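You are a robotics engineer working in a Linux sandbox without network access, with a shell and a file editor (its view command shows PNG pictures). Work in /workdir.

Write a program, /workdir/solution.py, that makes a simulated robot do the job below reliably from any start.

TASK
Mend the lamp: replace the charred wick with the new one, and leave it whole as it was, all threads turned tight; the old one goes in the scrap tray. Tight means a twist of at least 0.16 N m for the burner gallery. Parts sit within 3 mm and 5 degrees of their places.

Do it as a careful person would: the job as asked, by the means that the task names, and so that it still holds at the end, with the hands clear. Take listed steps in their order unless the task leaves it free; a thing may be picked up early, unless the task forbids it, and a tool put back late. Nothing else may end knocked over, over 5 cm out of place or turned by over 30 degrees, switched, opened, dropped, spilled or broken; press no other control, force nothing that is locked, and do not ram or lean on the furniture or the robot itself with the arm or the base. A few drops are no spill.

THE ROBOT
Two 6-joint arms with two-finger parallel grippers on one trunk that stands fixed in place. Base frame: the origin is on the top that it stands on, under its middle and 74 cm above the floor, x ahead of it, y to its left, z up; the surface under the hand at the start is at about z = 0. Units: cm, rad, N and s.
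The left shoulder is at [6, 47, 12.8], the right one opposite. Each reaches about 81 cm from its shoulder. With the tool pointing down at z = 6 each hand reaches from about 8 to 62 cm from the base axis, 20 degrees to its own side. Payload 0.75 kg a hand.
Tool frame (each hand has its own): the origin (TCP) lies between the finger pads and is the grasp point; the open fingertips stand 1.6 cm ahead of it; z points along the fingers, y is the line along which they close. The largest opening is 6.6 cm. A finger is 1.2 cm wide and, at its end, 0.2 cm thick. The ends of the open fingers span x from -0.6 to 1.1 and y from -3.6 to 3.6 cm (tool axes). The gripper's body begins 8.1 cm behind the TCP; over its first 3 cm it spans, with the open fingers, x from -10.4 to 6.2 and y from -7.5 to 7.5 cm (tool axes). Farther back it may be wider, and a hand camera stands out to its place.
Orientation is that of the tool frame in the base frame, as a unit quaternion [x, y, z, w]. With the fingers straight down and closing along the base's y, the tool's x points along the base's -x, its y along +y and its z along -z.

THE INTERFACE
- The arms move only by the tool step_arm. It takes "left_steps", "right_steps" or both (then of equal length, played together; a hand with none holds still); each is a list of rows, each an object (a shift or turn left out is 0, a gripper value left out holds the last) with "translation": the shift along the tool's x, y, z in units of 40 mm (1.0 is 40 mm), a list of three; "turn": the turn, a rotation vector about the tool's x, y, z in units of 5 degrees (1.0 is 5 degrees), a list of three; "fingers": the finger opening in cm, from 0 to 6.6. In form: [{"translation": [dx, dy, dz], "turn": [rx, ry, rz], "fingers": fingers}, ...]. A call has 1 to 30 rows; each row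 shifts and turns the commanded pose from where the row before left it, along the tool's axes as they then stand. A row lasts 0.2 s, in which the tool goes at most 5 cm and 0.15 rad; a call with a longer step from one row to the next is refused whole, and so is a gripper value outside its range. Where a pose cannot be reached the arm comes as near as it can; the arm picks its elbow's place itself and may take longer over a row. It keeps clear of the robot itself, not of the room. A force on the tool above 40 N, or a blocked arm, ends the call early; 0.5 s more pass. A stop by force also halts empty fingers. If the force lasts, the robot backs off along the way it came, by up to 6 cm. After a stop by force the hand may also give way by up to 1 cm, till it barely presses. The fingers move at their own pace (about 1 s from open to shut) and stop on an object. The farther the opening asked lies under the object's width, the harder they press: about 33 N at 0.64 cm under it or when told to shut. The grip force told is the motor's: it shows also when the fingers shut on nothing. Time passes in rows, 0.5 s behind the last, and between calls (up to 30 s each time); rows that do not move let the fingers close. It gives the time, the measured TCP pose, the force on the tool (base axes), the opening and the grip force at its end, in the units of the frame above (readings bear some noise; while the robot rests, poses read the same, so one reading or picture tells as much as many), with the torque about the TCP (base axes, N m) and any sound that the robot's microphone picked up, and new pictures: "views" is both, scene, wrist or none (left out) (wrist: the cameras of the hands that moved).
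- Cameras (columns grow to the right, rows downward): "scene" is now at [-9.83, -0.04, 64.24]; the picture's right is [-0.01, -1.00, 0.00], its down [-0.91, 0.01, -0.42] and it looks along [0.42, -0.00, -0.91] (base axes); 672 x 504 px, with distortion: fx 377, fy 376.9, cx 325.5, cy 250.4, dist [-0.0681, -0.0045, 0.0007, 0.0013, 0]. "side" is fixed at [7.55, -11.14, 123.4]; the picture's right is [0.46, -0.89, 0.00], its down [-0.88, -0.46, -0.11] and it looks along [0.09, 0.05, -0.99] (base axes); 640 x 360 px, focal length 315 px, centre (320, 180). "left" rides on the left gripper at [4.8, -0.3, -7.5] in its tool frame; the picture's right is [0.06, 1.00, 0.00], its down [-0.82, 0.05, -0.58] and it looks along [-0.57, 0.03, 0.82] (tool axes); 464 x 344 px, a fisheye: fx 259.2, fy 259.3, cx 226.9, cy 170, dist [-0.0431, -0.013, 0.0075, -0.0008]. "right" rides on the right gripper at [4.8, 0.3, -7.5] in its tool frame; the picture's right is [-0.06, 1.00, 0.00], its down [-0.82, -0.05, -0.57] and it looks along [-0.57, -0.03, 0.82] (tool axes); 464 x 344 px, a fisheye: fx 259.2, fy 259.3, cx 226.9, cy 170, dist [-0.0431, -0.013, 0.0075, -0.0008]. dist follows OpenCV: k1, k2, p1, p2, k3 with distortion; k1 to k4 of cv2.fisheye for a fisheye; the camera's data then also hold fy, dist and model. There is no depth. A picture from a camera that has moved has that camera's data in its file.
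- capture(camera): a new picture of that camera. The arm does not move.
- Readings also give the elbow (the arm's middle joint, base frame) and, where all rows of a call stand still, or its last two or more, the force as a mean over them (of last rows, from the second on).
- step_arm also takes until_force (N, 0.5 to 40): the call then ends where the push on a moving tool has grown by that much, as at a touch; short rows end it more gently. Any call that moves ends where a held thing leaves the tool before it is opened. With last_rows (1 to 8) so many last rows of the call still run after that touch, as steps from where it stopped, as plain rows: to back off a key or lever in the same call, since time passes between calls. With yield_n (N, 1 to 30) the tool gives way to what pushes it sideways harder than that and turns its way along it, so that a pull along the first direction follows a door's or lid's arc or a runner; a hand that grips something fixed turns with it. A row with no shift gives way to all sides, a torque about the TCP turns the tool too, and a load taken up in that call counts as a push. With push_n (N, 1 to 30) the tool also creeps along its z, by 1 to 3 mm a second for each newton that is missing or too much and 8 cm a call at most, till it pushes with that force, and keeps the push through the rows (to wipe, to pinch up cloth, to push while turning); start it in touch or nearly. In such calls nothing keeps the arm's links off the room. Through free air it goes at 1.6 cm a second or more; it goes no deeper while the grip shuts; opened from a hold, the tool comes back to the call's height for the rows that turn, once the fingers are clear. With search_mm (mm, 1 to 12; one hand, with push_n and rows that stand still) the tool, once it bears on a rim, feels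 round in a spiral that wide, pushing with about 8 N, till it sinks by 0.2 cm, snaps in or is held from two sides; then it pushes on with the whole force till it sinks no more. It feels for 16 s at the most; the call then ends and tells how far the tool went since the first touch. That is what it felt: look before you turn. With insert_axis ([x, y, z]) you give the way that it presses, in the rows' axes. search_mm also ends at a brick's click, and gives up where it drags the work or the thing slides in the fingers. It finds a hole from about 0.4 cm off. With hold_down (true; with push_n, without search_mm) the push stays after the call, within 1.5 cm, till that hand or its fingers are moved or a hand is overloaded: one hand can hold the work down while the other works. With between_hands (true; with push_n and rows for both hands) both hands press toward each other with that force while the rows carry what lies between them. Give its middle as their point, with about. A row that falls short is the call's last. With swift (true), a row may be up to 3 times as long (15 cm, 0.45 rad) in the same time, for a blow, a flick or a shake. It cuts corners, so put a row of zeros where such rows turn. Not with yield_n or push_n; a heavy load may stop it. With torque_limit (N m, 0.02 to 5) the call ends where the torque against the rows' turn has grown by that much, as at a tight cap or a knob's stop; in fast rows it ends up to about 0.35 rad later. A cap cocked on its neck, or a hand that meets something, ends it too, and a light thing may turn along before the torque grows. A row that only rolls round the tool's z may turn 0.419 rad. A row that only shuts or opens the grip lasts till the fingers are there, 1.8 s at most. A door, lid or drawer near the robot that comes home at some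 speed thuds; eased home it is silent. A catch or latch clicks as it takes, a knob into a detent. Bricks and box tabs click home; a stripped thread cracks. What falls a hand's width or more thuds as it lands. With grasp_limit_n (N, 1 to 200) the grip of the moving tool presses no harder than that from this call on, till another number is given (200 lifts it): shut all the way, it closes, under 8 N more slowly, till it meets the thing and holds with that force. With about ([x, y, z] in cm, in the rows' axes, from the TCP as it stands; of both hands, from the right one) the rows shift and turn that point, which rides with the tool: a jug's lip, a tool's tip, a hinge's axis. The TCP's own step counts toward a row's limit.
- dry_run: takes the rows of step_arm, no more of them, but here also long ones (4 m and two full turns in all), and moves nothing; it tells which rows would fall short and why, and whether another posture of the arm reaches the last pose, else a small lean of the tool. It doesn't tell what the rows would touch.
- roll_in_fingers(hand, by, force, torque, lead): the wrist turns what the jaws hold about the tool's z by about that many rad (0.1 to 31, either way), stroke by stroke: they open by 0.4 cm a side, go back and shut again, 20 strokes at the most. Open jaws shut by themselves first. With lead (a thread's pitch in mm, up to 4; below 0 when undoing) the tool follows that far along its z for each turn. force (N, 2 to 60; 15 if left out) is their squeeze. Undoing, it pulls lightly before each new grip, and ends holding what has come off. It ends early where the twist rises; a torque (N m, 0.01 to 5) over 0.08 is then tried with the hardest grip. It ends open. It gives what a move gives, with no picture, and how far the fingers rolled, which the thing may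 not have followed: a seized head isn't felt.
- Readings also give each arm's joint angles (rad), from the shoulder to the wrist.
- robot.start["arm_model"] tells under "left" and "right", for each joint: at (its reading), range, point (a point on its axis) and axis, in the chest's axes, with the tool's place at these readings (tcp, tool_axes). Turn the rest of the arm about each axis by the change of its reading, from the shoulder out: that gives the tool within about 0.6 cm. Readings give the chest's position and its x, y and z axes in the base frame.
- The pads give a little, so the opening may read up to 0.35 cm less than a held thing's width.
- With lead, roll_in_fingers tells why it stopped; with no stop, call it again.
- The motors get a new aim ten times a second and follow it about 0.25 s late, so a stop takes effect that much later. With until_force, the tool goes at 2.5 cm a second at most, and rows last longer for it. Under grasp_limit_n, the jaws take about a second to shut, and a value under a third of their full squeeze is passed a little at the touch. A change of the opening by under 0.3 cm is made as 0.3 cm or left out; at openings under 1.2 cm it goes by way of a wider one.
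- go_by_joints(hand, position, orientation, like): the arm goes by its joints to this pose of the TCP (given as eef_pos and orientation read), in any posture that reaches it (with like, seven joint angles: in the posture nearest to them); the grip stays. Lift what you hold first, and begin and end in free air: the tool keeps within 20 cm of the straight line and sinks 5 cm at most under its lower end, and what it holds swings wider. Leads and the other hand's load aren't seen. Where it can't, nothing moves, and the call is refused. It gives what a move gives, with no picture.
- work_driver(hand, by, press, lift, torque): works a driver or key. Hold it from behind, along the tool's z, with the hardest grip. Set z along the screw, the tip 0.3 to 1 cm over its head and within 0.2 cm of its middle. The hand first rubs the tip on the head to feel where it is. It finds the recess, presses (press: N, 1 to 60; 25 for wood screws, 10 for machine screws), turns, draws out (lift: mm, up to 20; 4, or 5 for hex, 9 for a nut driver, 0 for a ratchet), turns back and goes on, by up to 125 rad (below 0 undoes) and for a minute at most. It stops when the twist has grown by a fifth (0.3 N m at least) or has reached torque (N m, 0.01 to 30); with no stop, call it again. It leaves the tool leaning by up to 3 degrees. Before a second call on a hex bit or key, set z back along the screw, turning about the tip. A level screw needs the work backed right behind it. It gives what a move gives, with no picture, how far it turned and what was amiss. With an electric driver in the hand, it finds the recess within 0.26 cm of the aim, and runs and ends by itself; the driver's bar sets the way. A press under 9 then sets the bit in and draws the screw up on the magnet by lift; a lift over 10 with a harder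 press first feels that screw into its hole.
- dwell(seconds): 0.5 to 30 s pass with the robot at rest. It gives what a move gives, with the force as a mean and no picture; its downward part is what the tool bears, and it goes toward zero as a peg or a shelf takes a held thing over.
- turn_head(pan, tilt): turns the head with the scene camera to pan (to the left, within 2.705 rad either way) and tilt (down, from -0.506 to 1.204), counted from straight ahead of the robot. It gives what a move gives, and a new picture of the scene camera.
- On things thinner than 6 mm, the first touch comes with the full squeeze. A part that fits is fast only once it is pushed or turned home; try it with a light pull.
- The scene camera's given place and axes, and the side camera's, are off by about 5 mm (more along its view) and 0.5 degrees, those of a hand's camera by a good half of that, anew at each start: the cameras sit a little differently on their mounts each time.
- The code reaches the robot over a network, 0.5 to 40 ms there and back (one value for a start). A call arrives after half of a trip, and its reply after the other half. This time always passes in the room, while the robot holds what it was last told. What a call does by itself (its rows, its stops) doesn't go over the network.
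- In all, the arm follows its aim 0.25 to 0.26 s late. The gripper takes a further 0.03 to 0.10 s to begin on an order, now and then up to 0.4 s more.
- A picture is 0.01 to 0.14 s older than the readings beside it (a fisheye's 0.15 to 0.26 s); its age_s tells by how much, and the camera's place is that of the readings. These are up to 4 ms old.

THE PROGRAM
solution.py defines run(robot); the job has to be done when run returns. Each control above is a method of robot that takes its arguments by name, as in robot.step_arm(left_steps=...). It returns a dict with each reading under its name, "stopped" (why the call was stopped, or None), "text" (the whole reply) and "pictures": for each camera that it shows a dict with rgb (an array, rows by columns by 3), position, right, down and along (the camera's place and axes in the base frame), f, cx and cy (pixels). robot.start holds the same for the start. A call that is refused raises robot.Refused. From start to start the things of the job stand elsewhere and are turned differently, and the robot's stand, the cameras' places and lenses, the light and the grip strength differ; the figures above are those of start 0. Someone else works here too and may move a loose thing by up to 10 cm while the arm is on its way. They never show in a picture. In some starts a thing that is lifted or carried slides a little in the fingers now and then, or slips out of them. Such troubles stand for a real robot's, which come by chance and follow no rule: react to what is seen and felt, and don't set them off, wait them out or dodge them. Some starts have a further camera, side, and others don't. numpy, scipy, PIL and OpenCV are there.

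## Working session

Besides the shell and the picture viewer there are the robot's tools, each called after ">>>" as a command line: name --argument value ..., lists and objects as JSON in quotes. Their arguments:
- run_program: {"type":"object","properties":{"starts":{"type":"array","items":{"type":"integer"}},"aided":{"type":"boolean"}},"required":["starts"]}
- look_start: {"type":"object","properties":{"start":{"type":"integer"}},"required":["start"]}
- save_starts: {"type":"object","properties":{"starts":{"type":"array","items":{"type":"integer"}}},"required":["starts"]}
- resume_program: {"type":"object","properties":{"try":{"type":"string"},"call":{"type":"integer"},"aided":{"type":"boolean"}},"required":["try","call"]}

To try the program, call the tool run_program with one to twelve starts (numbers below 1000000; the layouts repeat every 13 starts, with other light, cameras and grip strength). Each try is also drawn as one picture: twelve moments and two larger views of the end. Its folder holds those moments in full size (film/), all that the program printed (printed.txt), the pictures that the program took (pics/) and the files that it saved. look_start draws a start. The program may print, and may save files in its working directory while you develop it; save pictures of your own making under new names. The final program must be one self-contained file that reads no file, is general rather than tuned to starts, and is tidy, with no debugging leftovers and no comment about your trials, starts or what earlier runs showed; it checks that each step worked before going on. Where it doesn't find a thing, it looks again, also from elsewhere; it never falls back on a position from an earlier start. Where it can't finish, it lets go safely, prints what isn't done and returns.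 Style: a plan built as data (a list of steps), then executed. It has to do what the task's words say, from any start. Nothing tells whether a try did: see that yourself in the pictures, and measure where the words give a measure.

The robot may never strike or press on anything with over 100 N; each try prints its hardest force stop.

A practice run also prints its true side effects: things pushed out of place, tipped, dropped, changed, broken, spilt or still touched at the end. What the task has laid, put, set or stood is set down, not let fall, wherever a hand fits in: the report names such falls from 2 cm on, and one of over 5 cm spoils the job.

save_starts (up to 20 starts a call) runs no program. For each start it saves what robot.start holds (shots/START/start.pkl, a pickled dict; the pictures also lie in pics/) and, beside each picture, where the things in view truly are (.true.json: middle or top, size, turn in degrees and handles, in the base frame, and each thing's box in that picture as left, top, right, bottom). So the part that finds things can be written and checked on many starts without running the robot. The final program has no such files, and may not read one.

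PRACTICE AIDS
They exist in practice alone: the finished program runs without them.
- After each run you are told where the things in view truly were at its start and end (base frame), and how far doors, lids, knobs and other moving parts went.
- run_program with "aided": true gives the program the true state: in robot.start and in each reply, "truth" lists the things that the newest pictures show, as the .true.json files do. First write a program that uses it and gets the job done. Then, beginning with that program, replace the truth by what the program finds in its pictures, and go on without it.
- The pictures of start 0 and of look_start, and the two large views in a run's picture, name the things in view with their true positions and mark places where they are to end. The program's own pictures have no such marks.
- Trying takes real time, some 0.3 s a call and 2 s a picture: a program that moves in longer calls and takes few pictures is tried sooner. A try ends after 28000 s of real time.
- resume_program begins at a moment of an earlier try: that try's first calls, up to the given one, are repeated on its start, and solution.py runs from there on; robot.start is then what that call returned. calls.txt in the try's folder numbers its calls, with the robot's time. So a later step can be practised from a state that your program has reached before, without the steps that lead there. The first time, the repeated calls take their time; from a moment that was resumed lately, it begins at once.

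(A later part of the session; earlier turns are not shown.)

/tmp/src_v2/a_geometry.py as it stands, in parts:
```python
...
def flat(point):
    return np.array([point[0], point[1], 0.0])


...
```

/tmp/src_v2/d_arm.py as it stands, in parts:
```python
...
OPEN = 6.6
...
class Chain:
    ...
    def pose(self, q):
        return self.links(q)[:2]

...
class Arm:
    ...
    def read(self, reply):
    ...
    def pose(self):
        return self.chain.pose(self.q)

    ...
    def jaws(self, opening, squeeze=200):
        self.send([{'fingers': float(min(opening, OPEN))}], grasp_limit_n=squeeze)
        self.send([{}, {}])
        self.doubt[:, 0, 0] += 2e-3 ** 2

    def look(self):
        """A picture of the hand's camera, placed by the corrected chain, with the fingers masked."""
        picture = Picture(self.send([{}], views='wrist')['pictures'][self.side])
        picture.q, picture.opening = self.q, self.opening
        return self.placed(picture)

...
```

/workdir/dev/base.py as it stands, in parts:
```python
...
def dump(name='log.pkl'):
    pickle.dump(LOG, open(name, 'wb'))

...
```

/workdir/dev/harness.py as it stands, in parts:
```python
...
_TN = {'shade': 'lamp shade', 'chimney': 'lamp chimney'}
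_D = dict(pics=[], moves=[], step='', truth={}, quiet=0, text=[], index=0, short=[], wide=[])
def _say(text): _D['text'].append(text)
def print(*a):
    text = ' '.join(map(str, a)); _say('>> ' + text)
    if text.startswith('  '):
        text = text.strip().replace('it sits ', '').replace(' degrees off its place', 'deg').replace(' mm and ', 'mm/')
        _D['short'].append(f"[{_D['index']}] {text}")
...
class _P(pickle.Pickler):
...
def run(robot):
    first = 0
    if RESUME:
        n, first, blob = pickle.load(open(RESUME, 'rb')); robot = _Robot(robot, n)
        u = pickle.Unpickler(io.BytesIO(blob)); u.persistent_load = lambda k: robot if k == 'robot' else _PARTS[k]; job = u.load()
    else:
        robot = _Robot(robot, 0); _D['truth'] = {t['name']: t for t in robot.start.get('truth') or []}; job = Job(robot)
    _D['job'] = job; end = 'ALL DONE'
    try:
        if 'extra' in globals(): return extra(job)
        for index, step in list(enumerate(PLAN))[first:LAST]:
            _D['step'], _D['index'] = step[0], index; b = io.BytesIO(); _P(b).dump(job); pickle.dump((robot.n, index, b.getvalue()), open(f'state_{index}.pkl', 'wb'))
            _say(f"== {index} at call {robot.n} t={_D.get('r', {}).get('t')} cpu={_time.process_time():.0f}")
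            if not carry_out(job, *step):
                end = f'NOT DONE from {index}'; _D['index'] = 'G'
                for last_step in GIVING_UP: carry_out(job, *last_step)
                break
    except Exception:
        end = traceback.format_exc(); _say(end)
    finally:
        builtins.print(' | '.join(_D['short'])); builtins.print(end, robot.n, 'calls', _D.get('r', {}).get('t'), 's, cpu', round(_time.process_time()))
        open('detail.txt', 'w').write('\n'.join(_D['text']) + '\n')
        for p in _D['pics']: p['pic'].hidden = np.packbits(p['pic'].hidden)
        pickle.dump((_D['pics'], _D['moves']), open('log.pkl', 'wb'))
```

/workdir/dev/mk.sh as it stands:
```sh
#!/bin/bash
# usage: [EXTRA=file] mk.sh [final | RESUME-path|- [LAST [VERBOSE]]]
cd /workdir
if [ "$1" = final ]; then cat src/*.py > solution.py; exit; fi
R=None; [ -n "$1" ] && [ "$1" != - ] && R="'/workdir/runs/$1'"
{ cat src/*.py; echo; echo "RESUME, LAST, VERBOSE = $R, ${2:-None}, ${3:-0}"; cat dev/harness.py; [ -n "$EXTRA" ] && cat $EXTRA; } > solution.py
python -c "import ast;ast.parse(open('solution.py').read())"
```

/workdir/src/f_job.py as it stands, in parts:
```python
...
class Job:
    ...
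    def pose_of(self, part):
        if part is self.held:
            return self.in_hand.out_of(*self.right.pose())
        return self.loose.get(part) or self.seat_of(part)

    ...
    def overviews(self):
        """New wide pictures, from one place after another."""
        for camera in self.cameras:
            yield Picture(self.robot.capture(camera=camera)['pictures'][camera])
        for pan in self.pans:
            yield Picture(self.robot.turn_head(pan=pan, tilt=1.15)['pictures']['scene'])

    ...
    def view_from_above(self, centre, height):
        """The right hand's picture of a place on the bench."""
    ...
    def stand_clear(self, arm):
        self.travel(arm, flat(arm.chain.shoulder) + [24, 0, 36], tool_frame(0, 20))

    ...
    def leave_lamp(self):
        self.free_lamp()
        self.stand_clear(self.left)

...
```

```bash
cd /workdir; sed -n 380,700p src/f_job.py
```

```text
            self.see_held(picture)
            if part is not SHADE:
                self.see_lamp(arm, picture)
            place, frame = self.hand_for(self.lamp.at(part.entry + 1.5) + aside)
            off = norm(place - arm.pose()[0])
            arm.move(place, frame, pace=0.6, within=0.12)
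            if off < 0.7:
                break

    def seat(self, part, aside):
        """Lower the held part onto its seat; where it catches, try again."""
        arm = self.right
        for nudge in NUDGES:
            self.line_up(part, aside + flat(nudge))
            over, seat = arm.pose(), self.seat_of(part).foot
            place, frame = self.hand_for(seat + aside + flat(nudge))
            if arm.feel_down(place, frame, -0.5, 1.5) > -0.5:
                return self.note(part)
            arm.move(*over, pace=0.5, learn=False)
        raise Trouble(f'the {part.name} catches on its way down')

    def snap_home(self):
        """Press the gripped spreader down till its catch is heard."""
        arm = self.right
        arm.heard, (place, frame) = '', arm.pose()
        for force in range(8, 38, 2):
            arm.press(arm.pose()[0] * UP + flat(place), frame, -force * UP)
            if arm.heard or arm.force[2] > 34:
                break
        if not arm.heard:
            raise Trouble('the flame spreader does not snap home')

    def misfit(self, part):
        """How far (a vector) and by how many degrees a part on the lamp sits off its place."""
        arm, middle = self.right, part.shape.height / 2
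        for view in [None] * (part is not SHADE) + LAMP_VIEWS[:1] + LAMP_VIEWS[:1:-1]:
            picture = self.view_lamp(arm, self.lamp.foot, *view) if view else arm.look()
            if picture is None:
                continue
            lamp = self.see_lamp(arm, picture)
            if part is SHADE:
                cover = [(each.shape, lamp.moved(each.home * lamp.axis)) for each in (SHADE, GALLERY)]
                self.lamp = fit_shape(picture, BASE, lamp, cover, 6, (1, 1, 0.05), 0.2).upright(13.5)
                seen = fit_shape(picture, part.shape, self.seat_of(part), [(BASE, self.lamp)], 8, (1, 1, 0.05), 3)
            else:
                seen = self.see_part(part, picture)
            if seen and seen.share > 0.55:
                return seen.at(middle) - self.seat_of(part).at(middle), degrees_between(seen.axis, UP)
        raise Trouble(f'the {part.name} is not seen on the lamp')

    def stroke(self, sense):
        """Take the gallery with the wrist rolled right back; gives a function that turns it to an angle."""
        arm = self.right
        self.steady_lamp()
        for _ in range(2):
            before, frame = self.lamp, tool_frame(arm.chain.heading(self.lamp.foot), 0, -sense * STROKE)
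            self.travel(arm, self.seat_of(GALLERY).at(GALLERY.grip + STAND_OFF), frame)
            self.see_lamp(arm, arm.look())
            if norm(self.lamp.foot - before.foot) < 1.5:
                break
        self.grip(GALLERY, self.seat_of(GALLERY), frame)
        (place, frame), unwound, height = arm.pose(), self.unwound, self.seat_of(GALLERY).foot[2]

        def turn_to(angle):
            self.unwound = unwound - sense * angle
            rise = self.seat_of(GALLERY).foot[2] - height
            arm.follow(arm.line(place + rise * UP, frame @ turn_by(np.radians(sense * angle) * UP), 1.5), learn=False)
            return sense * arm.torque[2]

        return turn_to

    # ------------------------------------------------------------ the steps

    def survey(self):
        self.scan(Picture(self.robot.start['pictures']['scene']))
        for arm in (self.left, self.right):
            arm.jaws(OPEN)
            self.stand_clear(arm)
        for picture in self.overviews():
            self.scan(picture)
            if self.lamp and self.tray and NEW_WICK in self.loose:
                return
        raise Trouble('the lamp, the scrap tray and the new wick are not all found')

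    def calibrate(self, side):
        """Look at the lamp from several sides to learn how the arm truly stands."""
        arm, views, landmark = getattr(self, side), [], self.lamp.at(18)
        for view in LAMP_VIEWS:
            picture = self.view_lamp(arm, landmark, *view)
            if picture is None:
                continue
            if not views:
                arm.find_mount(picture)
                picture = arm.placed(picture)
            guesses = [Pose(flat(landmark) + rise * UP, UP) for rise in (0, -1.5, 1.5)]
            seen = sight(picture, WHOLE_LAMP, guesses, 4 if views else 7, (), 1.0, 6)
            if seen.share > 0.6:
                views.append((arm.q, Pose(seen.at(18), seen.axis).into(*arm.pose())))
                found = arm.calibrate(views, landmark)
        if len(views) < 3:
            raise Trouble(f'the {side} camera does not see the lamp')
        if arm is self.right:
            self.lamp = Pose(flat(found), UP)
        self.stand_clear(arm)

    def steady_lamp(self):
        """Press the open left fingers on the lamp's foot, astride its stem, unless they still press there."""
        arm = self.left
        if self.steadied and norm(self.steadied[0] - self.lamp.foot) < 0.8 and self.steadied[1] is arm.order:
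            return
        self.free_lamp()
        for _ in range(2):
            place, frame = self.way_to_foot()
            self.travel(arm, place, frame)
            foot = self.see_lamp(arm, arm.look()).upright(4).foot
            if norm(foot - self.lamp.foot) < 2.5:
                break
            self.lamp = Pose(flat(foot), UP)
        place = foot + HOLD_HEIGHT * UP - HOLD_SHORT * flat(frame[:, 2]) / norm(frame[:2, 2]) - frame @ FINGERTIP
        self.steadied = (self.lamp.foot, None)
        arm.move(place + 0.5 * UP - 2.5 * frame[:, 2], frame, within=0.15)
        arm.move(place + 0.7 * UP, frame, pace=0.5, within=0.12)
        if abs(arm.feel_down(place, frame, -0.6, 0.8)) > 0.6:
            raise Trouble("the left fingers do not meet the lamp's foot")
        for share in (0.5, 0.8, 1.0):
            arm.press(arm.pose()[0] * UP + flat(place), frame, -share * HOLD_FORCE * UP)
        if arm.force[2] < 0.6 * HOLD_FORCE:
            raise Trouble("the left fingers do not press on the lamp's foot")
        self.steadied = (self.lamp.foot, arm.order)

    def free_lamp(self):
        arm = self.left
        if self.steadied:
            self.steadied = None
            arm.relax()
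            place, frame = arm.pose()
            arm.move(place + 0.5 * UP - 2.5 * frame[:, 2], frame, pace=0.5, learn=False)
            arm.move(place - 7 * frame[:, 2], frame)

    def leave_lamp(self):
        self.free_lamp()
        self.stand_clear(self.left)

    def put_aside(self, part):
        self.fetch(part)
        self.scan(next(self.overviews()))
        self.set_down(self.free_spot())
        if not self.locate(part, self.right.look()):
            raise Trouble(f'the {part.name} does not stand where it was put')

    def unscrew(self, part):
        """Turn the gallery off its thread, and lift it."""
        while part in self.mounted:
            if self.unwound > 360 * (THREAD_TURNS + 4):
                raise Trouble('the gallery does not come off its thread')
            turn_to = self.stroke(-1)
            for angle in [10, 20] + list(range(30, 2 * STROKE + 1, 30)):
                if turn_to(angle) > 1.2:
                    raise Trouble('the gallery resists')
            pose = Pose(self.right.pose()[0] - part.grip * UP, UP)
            if self.unwound < 360 * THREAD_TURNS + 60 or not self.lift(part, pose, 12):
                self.let_go()

    def scrap(self, part):
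        """Stand a part in the middle of the scrap tray, unless it is seen in it."""
        for _ in range(3):
            picture = None if self.held else self.view_tray()
            seen = part in self.loose and self.locate(part, picture)
            if seen and norm(flat(seen.foot) - self.tray[0]) < 2.5:
                return
            self.fetch(part)
            self.scan(next(self.overviews()))
            self.set_down(self.tray[0] + TRAY_FLOOR * UP)
        raise Trouble(f'the {part.name} is not seen in the scrap tray')

    def put_on(self, part):
        """Seat a part on the lamp and measure how it sits; if badly, seat it anew."""
        aside = np.zeros(3)
        for _ in range(3):
            self.fetch(part)
            if part is GALLERY:
                self.unwound = 360 * THREAD_TURNS
            if part is SPREADER:
                self.steady_lamp()
            self.seat(part, aside)
            if part is SPREADER:
                self.snap_home()
            self.let_go()
            off, tilt = self.misfit(part)
            print(f'  it sits {10 * norm(off):.1f} mm and {tilt:.1f} degrees off its place')
            if norm(off) < part.slack and tilt < 3:
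                return
            aside -= np.clip(flat(off), -0.25, 0.25)
        if norm(off) > 0.3 or tilt > 5:
            raise Trouble(f'the {part.name} does not sit in its place')

    def tighten(self, part):
        """Screw the gallery down till the twist has grown by TIGHT over what it takes to run."""
        running, twist = [], 0.0
        while twist < TIGHT:
            if self.unwound < -360 * 3:
                raise Trouble('the gallery does not get tight')
            turn_to, angle = self.stroke(1), 0
            while angle < 2 * STROKE and twist < TIGHT:
                angle += 10 if twist < 0.1 and angle > 8 else 2
                running.append(turn_to(angle))
                twist = running[-1] - np.clip(np.median(running), 0.1, 0.2)
            self.let_go()
        early, self.unwound = self.unwound > 360, 0.0
        off, tilt = self.misfit(part)
        print(f'  the twist is {twist:.2f} N m; it sits {10 * norm(off):.1f} mm and {tilt:.1f} degrees off its place')
        if early or norm(off) > 0.3 or tilt > 5:
            raise Trouble('the gallery has stuck before its seat')

    def finish(self):
        self.stand_clear(self.right)

    # ------------------------------------------------------------ troubles

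    def recover(self):
        """After a trouble: get the right hand free, with or without its part, and look the bench over."""
        arm, part = self.right, self.held
        arm.relax()
        if part and arm.opening < part.width - 0.8:
            self.note(part, loose=Pose(flat(self.pose_of(part).foot), UP))
        if not (self.held and self.lift(part, self.pose_of(part))) and arm.opening < OPEN - 0.2:
            self.let_go()
        if self.steadied:
            self.steadied = (self.lamp.foot, None)
        self.scan(next(self.overviews()))

    def put_held_down(self):
        if self.held:
            self.set_down(self.free_spot())


PLAN = [
    ('find the things', Job.survey),
    ('gauge the right arm', Job.calibrate, 'right'),
    ('gauge the left arm', Job.calibrate, 'left'),
    ('take the shade off', Job.put_aside, SHADE),
    ('take the chimney off', Job.put_aside, CHIMNEY),
    ("hold the lamp's foot", Job.steady_lamp),
    ('pull the flame spreader out', Job.put_aside, SPREADER),
    ('unscrew the burner gallery', Job.unscrew, GALLERY),
    ('put the burner gallery aside', Job.put_aside, GALLERY),
    ('put the charred wick in the scrap tray', Job.scrap, OLD_WICK),
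    ('fit the new wick', Job.put_on, NEW_WICK),
    ('put the burner gallery on', Job.put_on, GALLERY),
    ('screw the burner gallery tight', Job.tighten, GALLERY),
    ('press the flame spreader in', Job.put_on, SPREADER),
    ("let go of the lamp's foot", Job.leave_lamp),
    ('put the chimney on', Job.put_on, CHIMNEY),
    ('put the shade on', Job.put_on, SHADE),
    ('see that the charred wick is still in the tray', Job.scrap, OLD_WICK),
    ('stand clear', Job.finish),
]
GIVING_UP = [
    ('put down what is in the hand', Job.put_held_down),
    ("let go of the lamp's foot", Job.leave_lamp),
    ('stand clear', Job.finish),
]
ATTEMPTS = 4


def tried(job, action, *arguments):
    try:
        action(job, *arguments)
        return True
    except (Trouble, job.robot.Refused) as trouble:
        print(f'  {trouble}')
        return False


def carry_out(job, title, action, *arguments):
    """Do one step, with fresh attempts where it fails; tells whether it is done."""
    print(title)
    for _ in range(ATTEMPTS):
        if tried(job, action, *arguments):
            return True
        tried(job, Job.recover)
    return False


def run(robot):
    job = Job(robot)
    for index, step in enumerate(PLAN):
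        if not carry_out(job, *step):
            for last_step in GIVING_UP:
                carry_out(job, *last_step)
            print('NOT DONE:', '; '.join(title for title, *_ in PLAN[index:]))
            return
    print('The lamp is mended.')
```

```bash
cd /workdir; ls runs | tail -15; grep -n -i "left the\|slipped" runs/037_start7/detail.txt | head; cat dev/x1.py; cat dev/bench.py | head -60; cat dev/t5.py
```

```text
036_start7
036_start8
036_start9
037_start1
037_start7
038_start7
039_start7
040_start1
040_start3
040_start6
040_start8
041_start11
041_start6
042_start11
043_start11
111:     [108] t=232.4 step_arm stopped=stopped in row 9 (right hand): the held thing left the tool; the commanded pose is now the measured one heard=None
112:>>   the right arm was stopped: stopped in row 9 (right hand): the held thing left the tool; the commanded pose is now the measured one
def extra(job):
    arm = job.right; job.leave_lamp()
    for part, where in ((NEW_WICK, (3, -22)), (SPREADER, (29, -40)), (GALLERY, (30, -22)), (OLD_WICK, (1, -31)), (CHIMNEY, (28, 5))):
        _D['step'] = part.name; where = np.array([*where, 0.])
        job.fetch(part)
        opts = []
        for swing in (0, 40, -40, 80, -80):
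            for lean in (75, -45):
                frame = tool_frame(arm.chain.heading(where) + swing, lean); place = where + (10 if part is not CHIMNEY else 14) * UP
                opts.append((job.ease(arm, place, frame, job.room(arm)) - 0.002 * abs(swing), place, frame))
        e, place, frame = max(opts, key=lambda o: o[0]); print('  ease', round(float(e), 1))
        job.travel(arm, place, frame)
        arm.jaws(OPEN); job.note(part, loose=Pose(where, UP)); arm.move(arm.pose()[0] + 5 * UP)
        try:
            job.view_from_above(where, 22)
            t = _D['truth'].get(_TN.get(part.name, part.name)); print(' ', t and (t['centre'], t['yaw'], t['tilt']))
            c = np.array(t['centre']) if t else where
            job.note(part, loose=Pose(flat(c), UP))
            job.view_from_above(c + [3, 4, 0], 15)
            for swing, lean in ((0, 45), (0, -45), (70, 40), (-70, 40)):
                frame = tool_frame(arm.chain.heading(c) + swing, lean); place = c - (6 if part is not CHIMNEY else 11) * frame[:, 2]
                if job.ease(arm, place, frame, job.room(arm, [part])) > 1: job.travel(arm, place, frame); arm.look()
        except Trouble as e: print(' ', e)
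    job.stand_clear(arm); list(job.overviews())
from lib import *
import time
P=load_src(); name=sys.argv[1]; runs=sys.argv[2:] or [f'36/{s}' for s in range(1,13)]
parts={p.name:p for p in (P.SHADE,P.CHIMNEY,P.SPREADER,P.GALLERY,P.OLD_WICK,P.NEW_WICK)}; part=parts[name]
TN={'shade':'lamp shade','chimney':'lamp chimney'}; rng=np.random.default_rng(0); res={}; t0=time.time(); cnt=0
for run in runs:
    pics,_=log(P,run)
    for i,p in enumerate(pics):
        last={}
        for n,whole,f,place,frame in p['fits']: last[n]=(whole,f,p['pic'].seen_from(place,frame))
        t=p['truth'].get(TN.get(name,name))
        if name not in last or not t: continue
        _,f,pic=last[name]; h=part.shape.height/2; others=[]
        if 'lamp' in last:
            L=last['lamp'][1]; others=[(parts[m].shape,P.Pose(L.at(parts[m].home),L.axis)) for m in p['mounted'] if m!=name]+[(P.BASE,L)]
        held=p['held']==name; c=np.r_[f.at(h)[:2],t['centre'][2]]+rng.normal(0,.15,3)
        g=P.Pose(c-h*P.UP,P.UP)
        if held:
            g=g.moved(rng.uniform(0,1.3)*P.UP); y=p['tool'][1][:,1]
            G=[g.moved(r*P.UP) for r in (0,-.5,-1,-1.5)]+[g.moved(r*P.UP).tipped(np.radians(a)*y,part.grip) for r in (0,-1) for a in (-10,10)]
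            s=P.sight(pic,part.shape,G,1.0,others,.7,4)
        else: s=P.sight(pic,part.shape,[g.moved(r*P.UP) for r in (0,-.4,.4)],1.0 if name in p['mounted'] else 2,others,.7,2)
        cnt+=1; e=s.at(h)-t['centre']; tl=P.degrees_between(s.axis,P.UP); kind='held' if held else 'mounted' if name in p['mounted'] else 'loose'
        if 'lamp' in last and p['truth'].get('lamp base'): e=e-(L.at(7)-p['truth']['lamp base']['centre'])+0; kind+='/rel'
        res.setdefault(kind,[]).append([*e,tl-t['tilt'],s.share,s.count])
        if abs(e[2])>.4 or abs(tl-t['tilt'])>3 or s.share<.7: print('  ',run,i,kind,e,round(tl,1),t['tilt'],round(s.share,2),s.count,'was',round(f.share,2))
for k,v in res.items(): v=np.array(v); print(name,k,len(v),'mean',v.mean(0),'sd',v.std(0),'min',v.min(0)[4:])
print((time.time()-t0)/cnt)
from lib import *
import time, io
P=load_src(); UP=P.UP; norm=np.linalg.norm; TN={'chimney':'lamp chimney','shade':'lamp shade'}
parts={p.name:p for p in (P.SHADE,P.CHIMNEY,P.SPREADER,P.GALLERY,P.OLD_WICK,P.NEW_WICK)}
def state(run,i):
    n,first,blob=pickle.load(open(rdir(run)+f'/state_{i}.pkl','rb')); u=pickle.Unpickler(io.BytesIO(blob)); u.persistent_load=lambda k: None if k=='robot' else parts[k]; return u.load()
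if __name__=='__main__':
  ims=[]
  for a in sys.argv[1:]:
    run,st,i,name=a.split(':'); part=next(p for n,p in parts.items() if name in n); job=state(*st.split(',')); pics,_=log(P,run); p=pics[int(i)]; pic=p['pic']
    job.right.q=pic.q; job.left.q=job.left.chain.posture(np.array([30,47,36.]),P.tool_frame(0,20))[0]
    t=p['truth'][TN.get(part.name,part.name)]; c=np.array(t['centre']); job.tray=None; job.loose={}; job.mounted=[m for m in job.mounted if m is not part]; job.held=None
    for n,tt in p['truth'].items():
        q=parts.get({v:k for k,v in TN.items()}.get(n,n))
        if q and q is not part and tt['centre'][2]<8: job.loose[q]=P.Pose(P.flat(tt['centre']),UP)
    others=job.round_about(job.right,part)+[(P.BASE,job.lamp)]; sh=part.shape.bared(); t0=time.time()
    if c[2]<8: pic=job.room(job.right,['lamp']).screening(pic,job.bench)
    if part is P.CHIMNEY: pic=pic.cyan(); sh=P.Shape([(0,0,'white'),(2.5,0),(2.65,1.4),(2.97,4.9),(2.58,6.6),(2.07,8.75),(2.05,13.5),(0,13.5)])
    if c[2]<8:
        centre=P.flat(c)+[3,-2,0]
        g=[sh.resting(centre,tilt,yaw) for tilt in (0,180,93,65) for yaw in ([0] if tilt%180==0 else range(0,360,15))]
        s=P.sight(pic,sh,g,15,others,.5,8)
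    else:
        g=[sh.resting(P.flat(job.lamp.foot)+h*UP,tilt,yaw) for h in (13.5,10.5) for tilt in range(0,181,20) for yaw in ([0] if tilt%180==0 else range(0,360,20))]
        s=P.sight(pic,sh,g,8,others,1.5,10)
    print(a,f"err {s.at(sh.height/2)-c} tilt {P.degrees_between(s.axis,UP):.0f} true {t['tilt']} n {s.count} share {s.share:.2f} {time.time()-t0:.0f}s",flush=True)
    pic.rgb=np.clip(pic.rgb,0,255).astype(np.uint8); im=draw(P,pic,[(sh,s,others)],1,None,a); im[pic.hidden[::-1,::-1]]//=2; ims.append(im)
  montage(ims,3,os.environ.get('OUT','/workdir/view/a.png')) if (os:=__import__('os')) else 0
```

```bash
cd /workdir; python - <<'E'
s=open('dev/harness.py').read()
s=s.replace("""            return r
        return call
""","""            if STOP_AT_DROP and 'left the tool' in str(r.get('stopped')) and not _D.get('dropped'):
                _D['dropped'] = r; raise _Dropped()
            return r
        return call
class _Dropped(BaseException): pass
STOP_AT_DROP = True
def _after_drop(job):
    r = _D['dropped']; job.right.read(r); job.left.read(r); part = job.held; _D['step'] = 'drop'
    b = io.BytesIO(); _P(b).dump(job); pickle.dump((job.robot.n, _D['index'], b.getvalue()), open('state_drop.pkl', 'wb'))
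    where = job.pose_of(part).foot if part else job.right.pose()[0]
    print(f"  DROP {part and part.name} at call {job.robot.n} foot {where} lamp {job.lamp.foot}")
    job.right.look(); job.held = None; job.right.jaws(OPEN)
    job.leave_lamp(); job.view_from_above(flat(where), 24)
    t = part and _D['truth'].get(_TN.get(part.name, part.name)); print('  lies', t and (t['centre'], t['tilt']))
    if t: job.view_from_above(flat(t['centre']), t['centre'][2] + 16)
    job.stand_clear(job.right); list(job.overviews())
""",1)
s=s.replace("""    except Exception:
        end = traceback.format_exc(); _say(end)
""","""    except _Dropped:
        end = 'DROPPED'
        try: _after_drop(job)
        except Exception: end += traceback.format_exc()
    except Exception:
        end = traceback.format_exc(); _say(end)
""",1)
open('dev/harness.py','w').write(s)
E
dev/mk.sh - None 1; cd dev; timeout 500 python bench.py chimney 41/6 41/11 2>&1 | tail -8;  timeout 100 python bench.py 'new wick' 41/6 41/11 2>&1 | tail -8
```

```text
   41/6 19 held [-0.32 -0.15  0.03] 1.9 2 0.63 135 was 0.63
chimney mounted/rel 4 mean [  0.03   0.03   0.     0.18   0.98 172.  ] sd [0.02 0.04 0.01 0.04 0.   2.12] min [  0.98 169.  ]
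chimney held 6 mean [ -0.19   0.21  -0.09  -0.29   0.84 163.  ] sd [ 0.16  0.31  0.1   0.79  0.12 22.52] min [  0.63 135.  ]
chimney loose 4 mean [ -0.13   0.22  -0.12   0.49   0.85 147.5 ] sd [ 0.09  0.37  0.07  0.28  0.08 14.87] min [  0.75 128.  ]
chimney held/rel 2 mean [  0.06   0.02   0.03   0.18   0.95 185.  ] sd [ 0.01  0.01  0.    0.01  0.   14.  ] min [  0.95 171.  ]
0.35542134940624237
   41/11 24 loose/rel [-0.19  0.26  0.55] 0.5 0 0.98 43 was 0.95
   41/11 38 loose/rel [-0.24  0.14  0.47] 0.4 0 0.98 42 was 0.95
new wick loose/rel 12 mean [-0.02 -0.01 -0.35  0.49  0.92 41.17] sd [0.16 0.19 0.85 0.32 0.05 1.46] min [ 0.87 39.  ]
new wick loose 4 mean [-0.41  5.68  0.27  0.47  0.81 72.  ] sd [ 0.37  9.8   0.37  0.16  0.25 36.12] min [ 0.39 21.  ]
new wick held 2 mean [ -0.16   0.06   0.03   0.26   0.87 118.5 ] sd [0.37 0.26 0.06 0.13 0.04 6.5 ] min [  0.84 112.  ]
new wick held/rel 3 mean [  0.02   0.01  -0.01  -0.     0.92 124.  ] sd [0.01 0.02 0.01 0.41 0.02 0.  ] min [  0.89 124.  ]
new wick mounted/rel 2 mean [ -0.03   0.05   0.02   0.46   0.98 112.5 ] sd [0.02 0.02 0.01 0.04 0.   0.5 ] min [  0.97 112.  ]
0.20870557038680368
```

>>> run_program --starts '[20,21,22,23,24,25,26,27,28,29,30,31]' --aided true

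```text
start 20: the program ran to its end; ended at 1549 s after 948 calls; force stops 0; side effects: none; picture: runs/044_start20/film.png
truly, at the start (base frame, cm): lamp base middle [16.2, -9.6, 7.0], turned -75.0 degrees; new wick middle [-3.7, -19.5, 1.8], turned -102.0 degrees; lamp chimney middle [16.2, -9.6, 17.9], turned -75.0 degrees; lamp shade middle [16.2, -9.6, 17.3], turned -75.0 degrees; flame spreader middle [16.2, -9.6, 13.9], turned -75.0 degrees; scrap top [12.9, -30.7, 0.4], turned -102.0 degrees; leaflet middle [47.0, -36.1, 13.3], turned -81.0 degrees; scrap tray middle [12.9, -30.7, 1.1], turned -102.0 degrees
truly, at the end (base frame, cm): lamp base middle [17.4, -10.0, 7.0], turned -76.0 degrees; new wick middle [17.5, -10.0, 12.2], turned -140.0 degrees; lamp chimney middle [17.3, -10.0, 17.9], turned -88.0 degrees; lamp shade middle [17.5, -9.8, 17.3], turned -73.0 degrees; burner gallery middle [17.4, -10.0, 11.2], turned -98.0 degrees; flame spreader middle [17.4, -10.0, 13.9], turned -72.0 degrees; charred wick middle [13.5, -30.6, 2.2], turned -82.0 degrees; scrap top [12.9, -30.7, 0.4], turned -102.0 degrees; leaflet middle [47.2, -36.1, 13.3], turned -81.0 degrees; scrap tray middle [12.9, -30.7, 1.1], turned -102.0 degrees
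[10] 0.6mm/0.4deg | [11] 0.3mm/0.4deg | [12] the twist is 0.32 N m; 0.4mm/0.4deg | [13] 0.8mm/0.8deg | [15] 0.7mm/0.1deg | [16] 2.1mm/0.2deg | [16] 1.2mm/0.3deg
ALL DONE 948 calls 1548.9 s, cpu 65

start 21: the program ran to its end; ended at 1477 s after 894 calls; force stops 0; side effects: none; picture: runs/044_start21/film.png
truly, at the start (base frame, cm): lamp base middle [17.4, 2.5, 7.0], turned -109.0 degrees; new wick middle [-2.7, -14.2, 1.8], turned -124.0 degrees; lamp chimney middle [17.4, 2.5, 17.9], turned -109.0 degrees; lamp shade middle [17.4, 2.5, 17.3], turned -109.0 degrees; burner gallery middle [17.4, 2.5, 11.2], turned -109.0 degrees; flame spreader middle [17.4, 2.5, 13.9], turned -109.0 degrees; scrap top [19.4, -19.3, 0.4], turned -76.0 degrees; scrap tray middle [19.4, -19.3, 1.1], turned -76.0 degrees; leaflet middle [40.7, -38.4, 13.3], turned -96.0 degrees; wooden holder middle [-3.2, 15.0, 0.8], turned -65.0 degrees
truly, at the end (base frame, cm): lamp base middle [17.6, 2.0, 7.0], turned -111.0 degrees; new wick middle [17.6, 2.0, 12.2], turned -152.0 degrees; lamp chimney middle [17.6, 2.0, 17.9], turned -112.0 degrees; lamp shade middle [17.6, 2.2, 17.3], turned -111.0 degrees; burner gallery middle [17.6, 2.0, 11.2], turned -127.0 degrees; flame spreader middle [17.6, 2.0, 13.9], turned -91.0 degrees; charred wick middle [19.5, -19.2, 2.2], turned -123.0 degrees; scrap top [19.4, -19.3, 0.4], turned -76.0 degrees; leaflet middle [40.7, -38.4, 13.3], turned -96.0 degrees
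[10] 1.2mm/0.5deg | [11] 0.4mm/0.9deg | [12] the twist is 0.52 N m; 0.6mm/0.1deg | [13] 1.1mm/0.5deg | [15] 1.1mm/0.4deg | [16] 1.8mm/0.2deg
ALL DONE 894 calls 1477.0 s, cpu 61

start 22: the program ran to its end; ended at 1489 s after 879 calls; force stops 0; side effects: none; picture: runs/044_start22/film.png
truly, at the start (base frame, cm): lamp base middle [18.7, -0.7, 7.0], turned -67.0 degrees; new wick middle [-0.5, -9.8, 1.8], turned -117.0 degrees; lamp chimney middle [18.7, -0.7, 17.9], turned -67.0 degrees; lamp shade middle [18.7, -0.7, 17.3], turned -67.0 degrees; burner gallery middle [18.7, -0.7, 11.2], turned -67.0 degrees; flame spreader middle [18.7, -0.7, 13.9], turned -67.0 degrees; scrap top [12.5, -23.3, 0.4], turned -81.0 degrees; leaflet middle [40.4, -39.0, 13.3], turned -80.0 degrees; scrap tray middle [12.5, -23.3, 1.1], turned -81.0 degrees
truly, at the end (base frame, cm): lamp base middle [18.9, -0.6, 7.0], turned -68.0 degrees; new wick middle [18.9, -0.5, 12.2], turned -123.0 degrees; lamp chimney middle [18.9, -0.5, 17.9], turned -67.0 degrees; lamp shade middle [19.0, -0.5, 17.3], turned -68.0 degrees; burner gallery middle [18.9, -0.6, 11.2], turned -93.0 degrees; flame spreader middle [18.9, -0.6, 13.9], turned -69.0 degrees; charred wick middle [12.9, -22.7, 2.2], turned -68.0 degrees; scrap top [12.5, -23.3, 0.4], turned -81.0 degrees; leaflet middle [40.4, -39.0, 13.3], turned -80.0 degrees
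[10] 0.7mm/0.4deg | [11] 0.4mm/0.6deg | [12] the twist is 0.33 N m; 0.2mm/0.6deg | [13] 1.3mm/0.6deg | [15] 1.2mm/0.3deg | [16] 0.8mm/0.5deg
ALL DONE 879 calls 1488.7 s, cpu 62

start 23: the program ran to its end; ended at 1554 s after 944 calls; force stops 0; side effects: none; picture: runs/044_start23/film.png
truly, at the start (base frame, cm): lamp base middle [14.4, -5.5, 7.0], turned -89.0 degrees; new wick middle [-7.4, -9.3, 1.8], turned -106.0 degrees; lamp chimney middle [14.4, -5.5, 17.9], turned -89.0 degrees; lamp shade middle [14.4, -5.5, 17.3], turned -89.0 degrees; burner gallery middle [14.4, -5.5, 11.2], turned -89.0 degrees; flame spreader middle [14.4, -5.5, 13.9], turned -89.0 degrees; scrap top [10.9, -26.6, 0.4], turned -98.0 degrees; leaflet middle [37.4, -34.9, 13.3], turned -94.0 degrees; scrap tray middle [10.9, -26.6, 1.1], turned -98.0 degrees
truly, at the end (base frame, cm): lamp base middle [14.4, -5.5, 7.0], turned -89.0 degrees; new wick middle [14.4, -5.4, 12.2], turned -96.0 degrees; lamp chimney middle [14.5, -5.5, 17.9], turned -88.0 degrees; lamp shade middle [14.4, -5.3, 17.3], turned -90.0 degrees; burner gallery middle [14.4, -5.5, 11.2], turned -109.0 degrees; flame spreader middle [14.4, -5.5, 13.9], turned -49.0 degrees; charred wick middle [11.1, -26.2, 2.2], turned -92.0 degrees; scrap top [11.0, -26.5, 0.4], turned -98.0 degrees; leaflet middle [37.4, -34.9, 13.3], turned -94.0 degrees
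[10] 0.8mm/0.5deg | [11] 0.4mm/0.3deg | [12] the twist is 0.30 N m; 0.5mm/0.2deg | [13] 1.2mm/0.9deg | [15] 0.9mm/0.1deg | [16] 1.7mm/0.3deg
ALL DONE 944 calls 1554.1 s, cpu 59

start 24: the program ran to its end; ended at 1436 s after 861 calls; force stops 0; side effects: none; picture: runs/044_start24/film.png
truly, at the start (base frame, cm): lamp base middle [16.4, -13.2, 7.0], turned -89.0 degrees; new wick middle [6.1, -25.1, 1.8], turned -91.0 degrees; lamp chimney middle [16.4, -13.2, 17.9], turned -89.0 degrees; lamp shade middle [16.4, -13.2, 17.3], turned -89.0 degrees; burner gallery middle [16.4, -13.2, 11.2], turned -89.0 degrees; flame spreader middle [16.4, -13.2, 13.9], turned -89.0 degrees; scrap top [19.0, -31.1, 0.4], turned -99.0 degrees; leaflet middle [43.7, -38.0, 13.3], turned -94.0 degrees; scrap tray middle [19.0, -31.1, 1.1], turned -99.0 degrees
truly, at the end (base frame, cm): lamp base middle [16.6, -13.8, 7.0], turned -87.0 degrees; new wick middle [16.6, -13.9, 12.2], turned -108.0 degrees; lamp chimney middle [16.7, -13.8, 17.9], turned -93.0 degrees; lamp shade middle [16.6, -13.6, 17.3], turned -89.0 degrees; burner gallery middle [16.6, -13.8, 11.2], turned -128.0 degrees; flame spreader middle [16.6, -13.8, 13.9], turned -70.0 degrees; charred wick middle [19.4, -30.7, 2.2], turned -109.0 degrees; scrap top [19.0, -31.1, 0.4], turned -99.0 degrees; leaflet middle [43.7, -38.0, 13.3], turned -94.0 degrees; scrap tray middle [19.0, -31.1, 1.1], turned -99.0 degrees
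[10] 0.9mm/0.4deg | [11] 0.2mm/0.6deg | [12] the twist is 0.33 N m; 0.5mm/0.3deg | [13] 1.4mm/0.3deg | [15] 1.2mm/0.3deg | [16] 1.3mm/0.4deg
ALL DONE 861 calls 1435.9 s, cpu 62

start 25: the program ran to its end; ended at 1434 s after 846 calls; force stops 0; side effects: none; picture: runs/044_start25/film.png
truly, at the start (base frame, cm): lamp base middle [18.4, 1.1, 7.0], turned -67.0 degrees; new wick middle [0.6, -18.5, 1.8], turned -81.0 degrees; lamp chimney middle [18.4, 1.1, 17.9], turned -67.0 degrees; lamp shade middle [18.4, 1.1, 17.3], turned -67.0 degrees; burner gallery middle [18.4, 1.1, 11.2], turned -67.0 degrees; flame spreader middle [18.4, 1.1, 13.9], turned -67.0 degrees; scrap top [15.1, -20.6, 0.4], turned -64.0 degrees; leaflet middle [37.5, -37.7, 13.3], turned -97.0 degrees; scrap tray middle [15.1, -20.6, 1.1], turned -64.0 degrees
truly, at the end (base frame, cm): lamp base middle [18.5, 1.1, 7.0], turned -67.0 degrees; new wick middle [18.5, 1.2, 12.2], turned -68.0 degrees; lamp chimney middle [18.5, 1.1, 17.9], turned -66.0 degrees; lamp shade middle [18.7, 1.3, 17.3], turned -68.0 degrees; burner gallery middle [18.5, 1.1, 11.2], turned -91.0 degrees; flame spreader middle [18.5, 1.1, 13.9], turned -47.0 degrees; charred wick middle [15.3, -20.7, 2.2], turned -74.0 degrees; scrap top [15.1, -20.6, 0.4], turned -64.0 degrees; leaflet middle [37.5, -37.7, 13.3], turned -97.0 degrees
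[10] 0.9mm/0.4deg | [11] 0.3mm/0.5deg | [12] the twist is 0.30 N m; 0.4mm/0.4deg | [13] 1.9mm/0.4deg | [15] 0.9mm/0.1deg | [16] 1.3mm/0.5deg
ALL DONE 846 calls 1434.3 s, cpu 59

start 26: the program ran to its end; ended at 1463 s after 870 calls; force stops 0; side effects: none; picture: runs/044_start26/film.png
truly, at the start (base frame, cm): lamp base middle [17.8, -1.2, 7.0], turned -109.0 degrees; new wick middle [1.2, -15.1, 1.8], turned -102.0 degrees; lamp chimney middle [17.8, -1.2, 17.9], turned -109.0 degrees; lamp shade middle [17.8, -1.2, 17.3], turned -109.0 degrees; burner gallery middle [17.8, -1.2, 11.2], turned -109.0 degrees; flame spreader middle [17.8, -1.2, 13.9], turned -109.0 degrees; scrap top [10.9, -23.5, 0.4], turned -89.0 degrees; leaflet middle [38.3, -39.1, 13.3], turned -102.0 degrees; scrap tray middle [10.9, -23.5, 1.1], turned -89.0 degrees
truly, at the end (base frame, cm): lamp base middle [17.7, -1.1, 7.0], turned -109.0 degrees; new wick middle [17.7, -1.2, 12.2], turned -164.0 degrees; lamp chimney middle [17.7, -1.1, 17.9], turned -111.0 degrees; lamp shade middle [17.8, -1.0, 17.3], turned -110.0 degrees; burner gallery middle [17.7, -1.1, 11.2], turned -136.0 degrees; flame spreader middle [17.7, -1.1, 13.9], turned -111.0 degrees; charred wick middle [11.3, -23.6, 2.2], turned -105.0 degrees; scrap top [11.0, -23.5, 0.4], turned -89.0 degrees; leaflet middle [38.3, -39.1, 13.3], turned -102.0 degrees
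[10] 1.0mm/0.7deg | [11] 0.2mm/0.3deg | [12] the twist is 0.35 N m; 0.6mm/0.2deg | [13] 1.2mm/1.3deg | [15] 1.0mm/0.1deg | [16] 1.1mm/0.5deg
ALL DONE 870 calls 1462.7 s, cpu 59

start 27: the program ran to its end; ended at 827 s after 421 calls; force stops 0; side effects: none; picture: runs/044_start27/film.png
truly, at the start (base frame, cm): lamp base middle [17.1, -6.9, 7.0], turned -99.0 degrees; new wick middle [-2.1, -18.0, 1.8], turned -76.0 degrees; lamp chimney middle [17.1, -6.9, 17.9], turned -99.0 degrees; lamp shade middle [17.1, -6.9, 17.3], turned -99.0 degrees; burner gallery middle [17.1, -6.9, 11.2], turned -99.0 degrees; flame spreader middle [17.1, -6.9, 13.9], turned -99.0 degrees; scrap top [21.6, -27.3, 0.4], turned -114.0 degrees; leaflet middle [45.0, -33.7, 13.3], turned -78.0 degrees; scrap tray middle [21.6, -27.3, 1.1], turned -114.0 degrees
truly, at the end (base frame, cm): lamp base middle [17.1, -6.8, 7.0], turned -99.0 degrees; new wick middle [17.1, -6.7, 12.2], turned -106.0 degrees; lamp chimney middle [44.9, -0.1, 6.8], turned -124.0 degrees; lamp shade middle [33.4, 6.0, 4.1], turned -111.0 degrees; burner gallery middle [41.9, -7.0, 2.0], turned -145.0 degrees; flame spreader middle [30.3, -40.0, 1.7], turned -159.0 degrees; charred wick middle [21.7, -27.3, 2.2], turned -126.0 degrees; scrap top [21.6, -27.3, 0.4], turned -114.0 degrees; leaflet middle [45.0, -33.7, 13.3], turned -78.0 degrees; scrap tray middle [21.6, -27.3, 1.1], turned -114.0 degrees
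[10] 0.9mm/0.6deg | [11] the hand cannot get at the burner gallery | [11] the hand cannot get at the burner gallery | [11] the hand cannot get at the burner gallery | [11] the hand cannot get at the burner gallery
NOT DONE from 11 421 calls 826.8 s, cpu 54

start 28: the program ran to its end; ended at 1448 s after 870 calls; force stops 0; side effects: none; picture: runs/044_start28/film.png
truly, at the start (base frame, cm): lamp base middle [18.0, -8.8, 7.0], turned -88.0 degrees; new wick middle [4.2, -13.9, 1.8], turned -99.0 degrees; lamp chimney middle [18.0, -8.8, 17.9], turned -88.0 degrees; lamp shade middle [18.0, -8.8, 17.3], turned -88.0 degrees; burner gallery middle [18.0, -8.8, 11.2], turned -88.0 degrees; flame spreader middle [18.0, -8.8, 13.9], turned -88.0 degrees; scrap top [14.4, -28.4, 0.4], turned -76.0 degrees; leaflet middle [50.6, -39.8, 13.3], turned -91.0 degrees; scrap tray middle [14.4, -28.4, 1.1], turned -76.0 degrees
truly, at the end (base frame, cm): lamp base middle [18.0, -9.3, 7.0], turned -85.0 degrees; new wick middle [18.0, -9.2, 12.2], turned -77.0 degrees; lamp chimney middle [18.0, -9.3, 17.9], turned -89.0 degrees; lamp shade middle [18.1, -9.2, 17.3], turned -89.0 degrees; burner gallery middle [18.0, -9.3, 11.2], turned -117.0 degrees; flame spreader middle [18.0, -9.3, 13.9], turned -88.0 degrees; charred wick middle [14.7, -29.0, 2.2], turned -94.0 degrees; scrap top [14.4, -28.4, 0.4], turned -76.0 degrees; leaflet middle [50.6, -39.8, 13.3], turned -91.0 degrees; scrap tray middle [14.4, -28.4, 1.1], turned -76.0 degrees
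[10] 0.8mm/0.2deg | [11] 0.9mm/0.6deg | [12] the twist is 0.30 N m; 0.6mm/0.4deg | [13] 1.4mm/0.4deg | [15] 1.0mm/0.2deg | [16] 1.7mm/0.2deg
ALL DONE 870 calls 1448.2 s, cpu 59

start 29: the program ran to its end; ended at 1503 s after 893 calls; force stops 0; side effects: none; picture: runs/044_start29/film.png
truly, at the start (base frame, cm): lamp base middle [19.1, -0.7, 7.0], turned -73.0 degrees; new wick middle [1.4, -8.6, 1.8], turned -101.0 degrees; lamp chimney middle [19.1, -0.7, 17.9], turned -73.0 degrees; lamp shade middle [19.1, -0.7, 17.3], turned -73.0 degrees; burner gallery middle [19.1, -0.7, 11.2], turned -73.0 degrees; flame spreader middle [19.1, -0.7, 13.9], turned -73.0 degrees; scrap top [12.9, -20.6, 0.4], turned -107.0 degrees; leaflet middle [39.9, -39.5, 13.3], turned -87.0 degrees; scrap tray middle [12.9, -20.6, 1.1], turned -107.0 degrees; wooden holder middle [13.3, 26.4, 0.8], turned -114.0 degrees
truly, at the end (base frame, cm): lamp base middle [19.3, -1.3, 7.0], turned -75.0 degrees; new wick middle [19.4, -1.3, 12.2], turned -125.0 degrees; lamp chimney middle [19.4, -1.3, 17.9], turned -68.0 degrees; lamp shade middle [19.4, -1.2, 17.3], turned -73.0 degrees; burner gallery middle [19.3, -1.3, 11.2], turned -130.0 degrees; flame spreader middle [19.3, -1.3, 13.9], turned -73.0 degrees; charred wick middle [13.1, -20.3, 2.2], turned -71.0 degrees; scrap top [12.9, -20.5, 0.4], turned -107.0 degrees; leaflet middle [39.9, -39.5, 13.3], turned -87.0 degrees; wooden holder middle [13.3, 26.4, 0.8], turned -114.0 degrees
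[10] 0.7mm/0.6deg | [11] 0.2mm/0.8deg | [12] the twist is 0.41 N m; 0.7mm/0.2deg | [13] 1.0mm/0.6deg | [15] 0.7mm/0.1deg | [16] 0.5mm/0.4deg
ALL DONE 893 calls 1502.5 s, cpu 60

start 30: the program ran to its end; ended at 1476 s after 868 calls; force stops 0; side effects: none; picture: runs/044_start30/film.png
truly, at the start (base frame, cm): lamp base middle [17.7, 0.9, 7.0], turned -81.0 degrees; new wick middle [2.1, -14.4, 1.8], turned -80.0 degrees; lamp chimney middle [17.7, 0.9, 17.9], turned -81.0 degrees; lamp shade middle [17.7, 0.9, 17.3], turned -81.0 degrees; flame spreader middle [17.7, 0.9, 13.9], turned -81.0 degrees; scrap top [21.6, -20.9, 0.4], turned -111.0 degrees; leaflet middle [43.4, -36.0, 13.3], turned -90.0 degrees; scrap tray middle [21.6, -20.9, 1.1], turned -111.0 degrees
truly, at the end (base frame, cm): lamp base middle [18.1, 0.4, 7.0], turned -79.0 degrees; new wick middle [18.2, 0.4, 12.2], turned -101.0 degrees; lamp chimney middle [18.2, 0.4, 17.9], turned -83.0 degrees; lamp shade middle [18.3, 0.4, 17.3], turned -81.0 degrees; burner gallery middle [18.1, 0.4, 11.2], turned -123.0 degrees; flame spreader middle [18.1, 0.4, 13.9], turned -80.0 degrees; charred wick middle [21.8, -20.7, 2.2], turned -99.0 degrees; scrap top [21.6, -20.9, 0.4], turned -111.0 degrees; leaflet middle [43.4, -36.0, 13.3], turned -90.0 degrees; scrap tray middle [21.6, -20.9, 1.1], turned -111.0 degrees
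[10] 0.5mm/0.3deg | [11] 0.4mm/0.6deg | [12] the twist is 0.31 N m; 0.6mm/0.2deg | [13] 1.4mm/0.8deg | [15] 1.2mm/0.2deg | [16] 1.8mm/0.6deg
ALL DONE 868 calls 1475.5 s, cpu 58

start 31: the program ran to its end; ended at 1458 s after 853 calls; force stops 0; side effects: none; picture: runs/044_start31/film.png
truly, at the start (base frame, cm): lamp base middle [16.0, 3.3, 7.0], turned -95.0 degrees; new wick middle [0.8, -15.4, 1.8], turned -84.0 degrees; lamp chimney middle [16.0, 3.3, 17.9], turned -95.0 degrees; lamp shade middle [16.0, 3.3, 17.3], turned -95.0 degrees; burner gallery middle [16.0, 3.3, 11.2], turned -95.0 degrees; flame spreader middle [16.0, 3.3, 13.9], turned -95.0 degrees; scrap top [14.1, -19.5, 0.4], turned -61.0 degrees; scrap tray middle [14.1, -19.5, 1.1], turned -61.0 degrees; leaflet middle [39.4, -35.1, 13.3], turned -103.0 degrees; wooden holder middle [16.4, 31.2, 0.8], turned -94.0 degrees
truly, at the end (base frame, cm): lamp base middle [16.1, 2.6, 7.0], turned -94.0 degrees; new wick middle [16.1, 2.6, 12.2], turned -172.0 degrees; lamp chimney middle [16.1, 2.6, 17.9], turned -96.0 degrees; lamp shade middle [16.2, 2.8, 17.3], turned -91.0 degrees; burner gallery middle [16.1, 2.6, 11.2], turned -116.0 degrees; flame spreader middle [16.1, 2.6, 13.9], turned -113.0 degrees; charred wick middle [14.6, -18.9, 2.2], turned -101.0 degrees; scrap top [14.1, -19.4, 0.4], turned -61.0 degrees; leaflet middle [39.4, -35.1, 13.3], turned -103.0 degrees; wooden holder middle [16.4, 31.2, 0.8], turned -94.0 degrees
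[10] 1.2mm/0.4deg | [11] 0.5mm/0.8deg | [12] the twist is 0.30 N m; 0.5mm/0.3deg | [13] 1.3mm/0.2deg | [15] 0.5mm/0.3deg | [16] 1.0mm/0.3deg
ALL DONE 853 calls 1458.2 s, cpu 58
```

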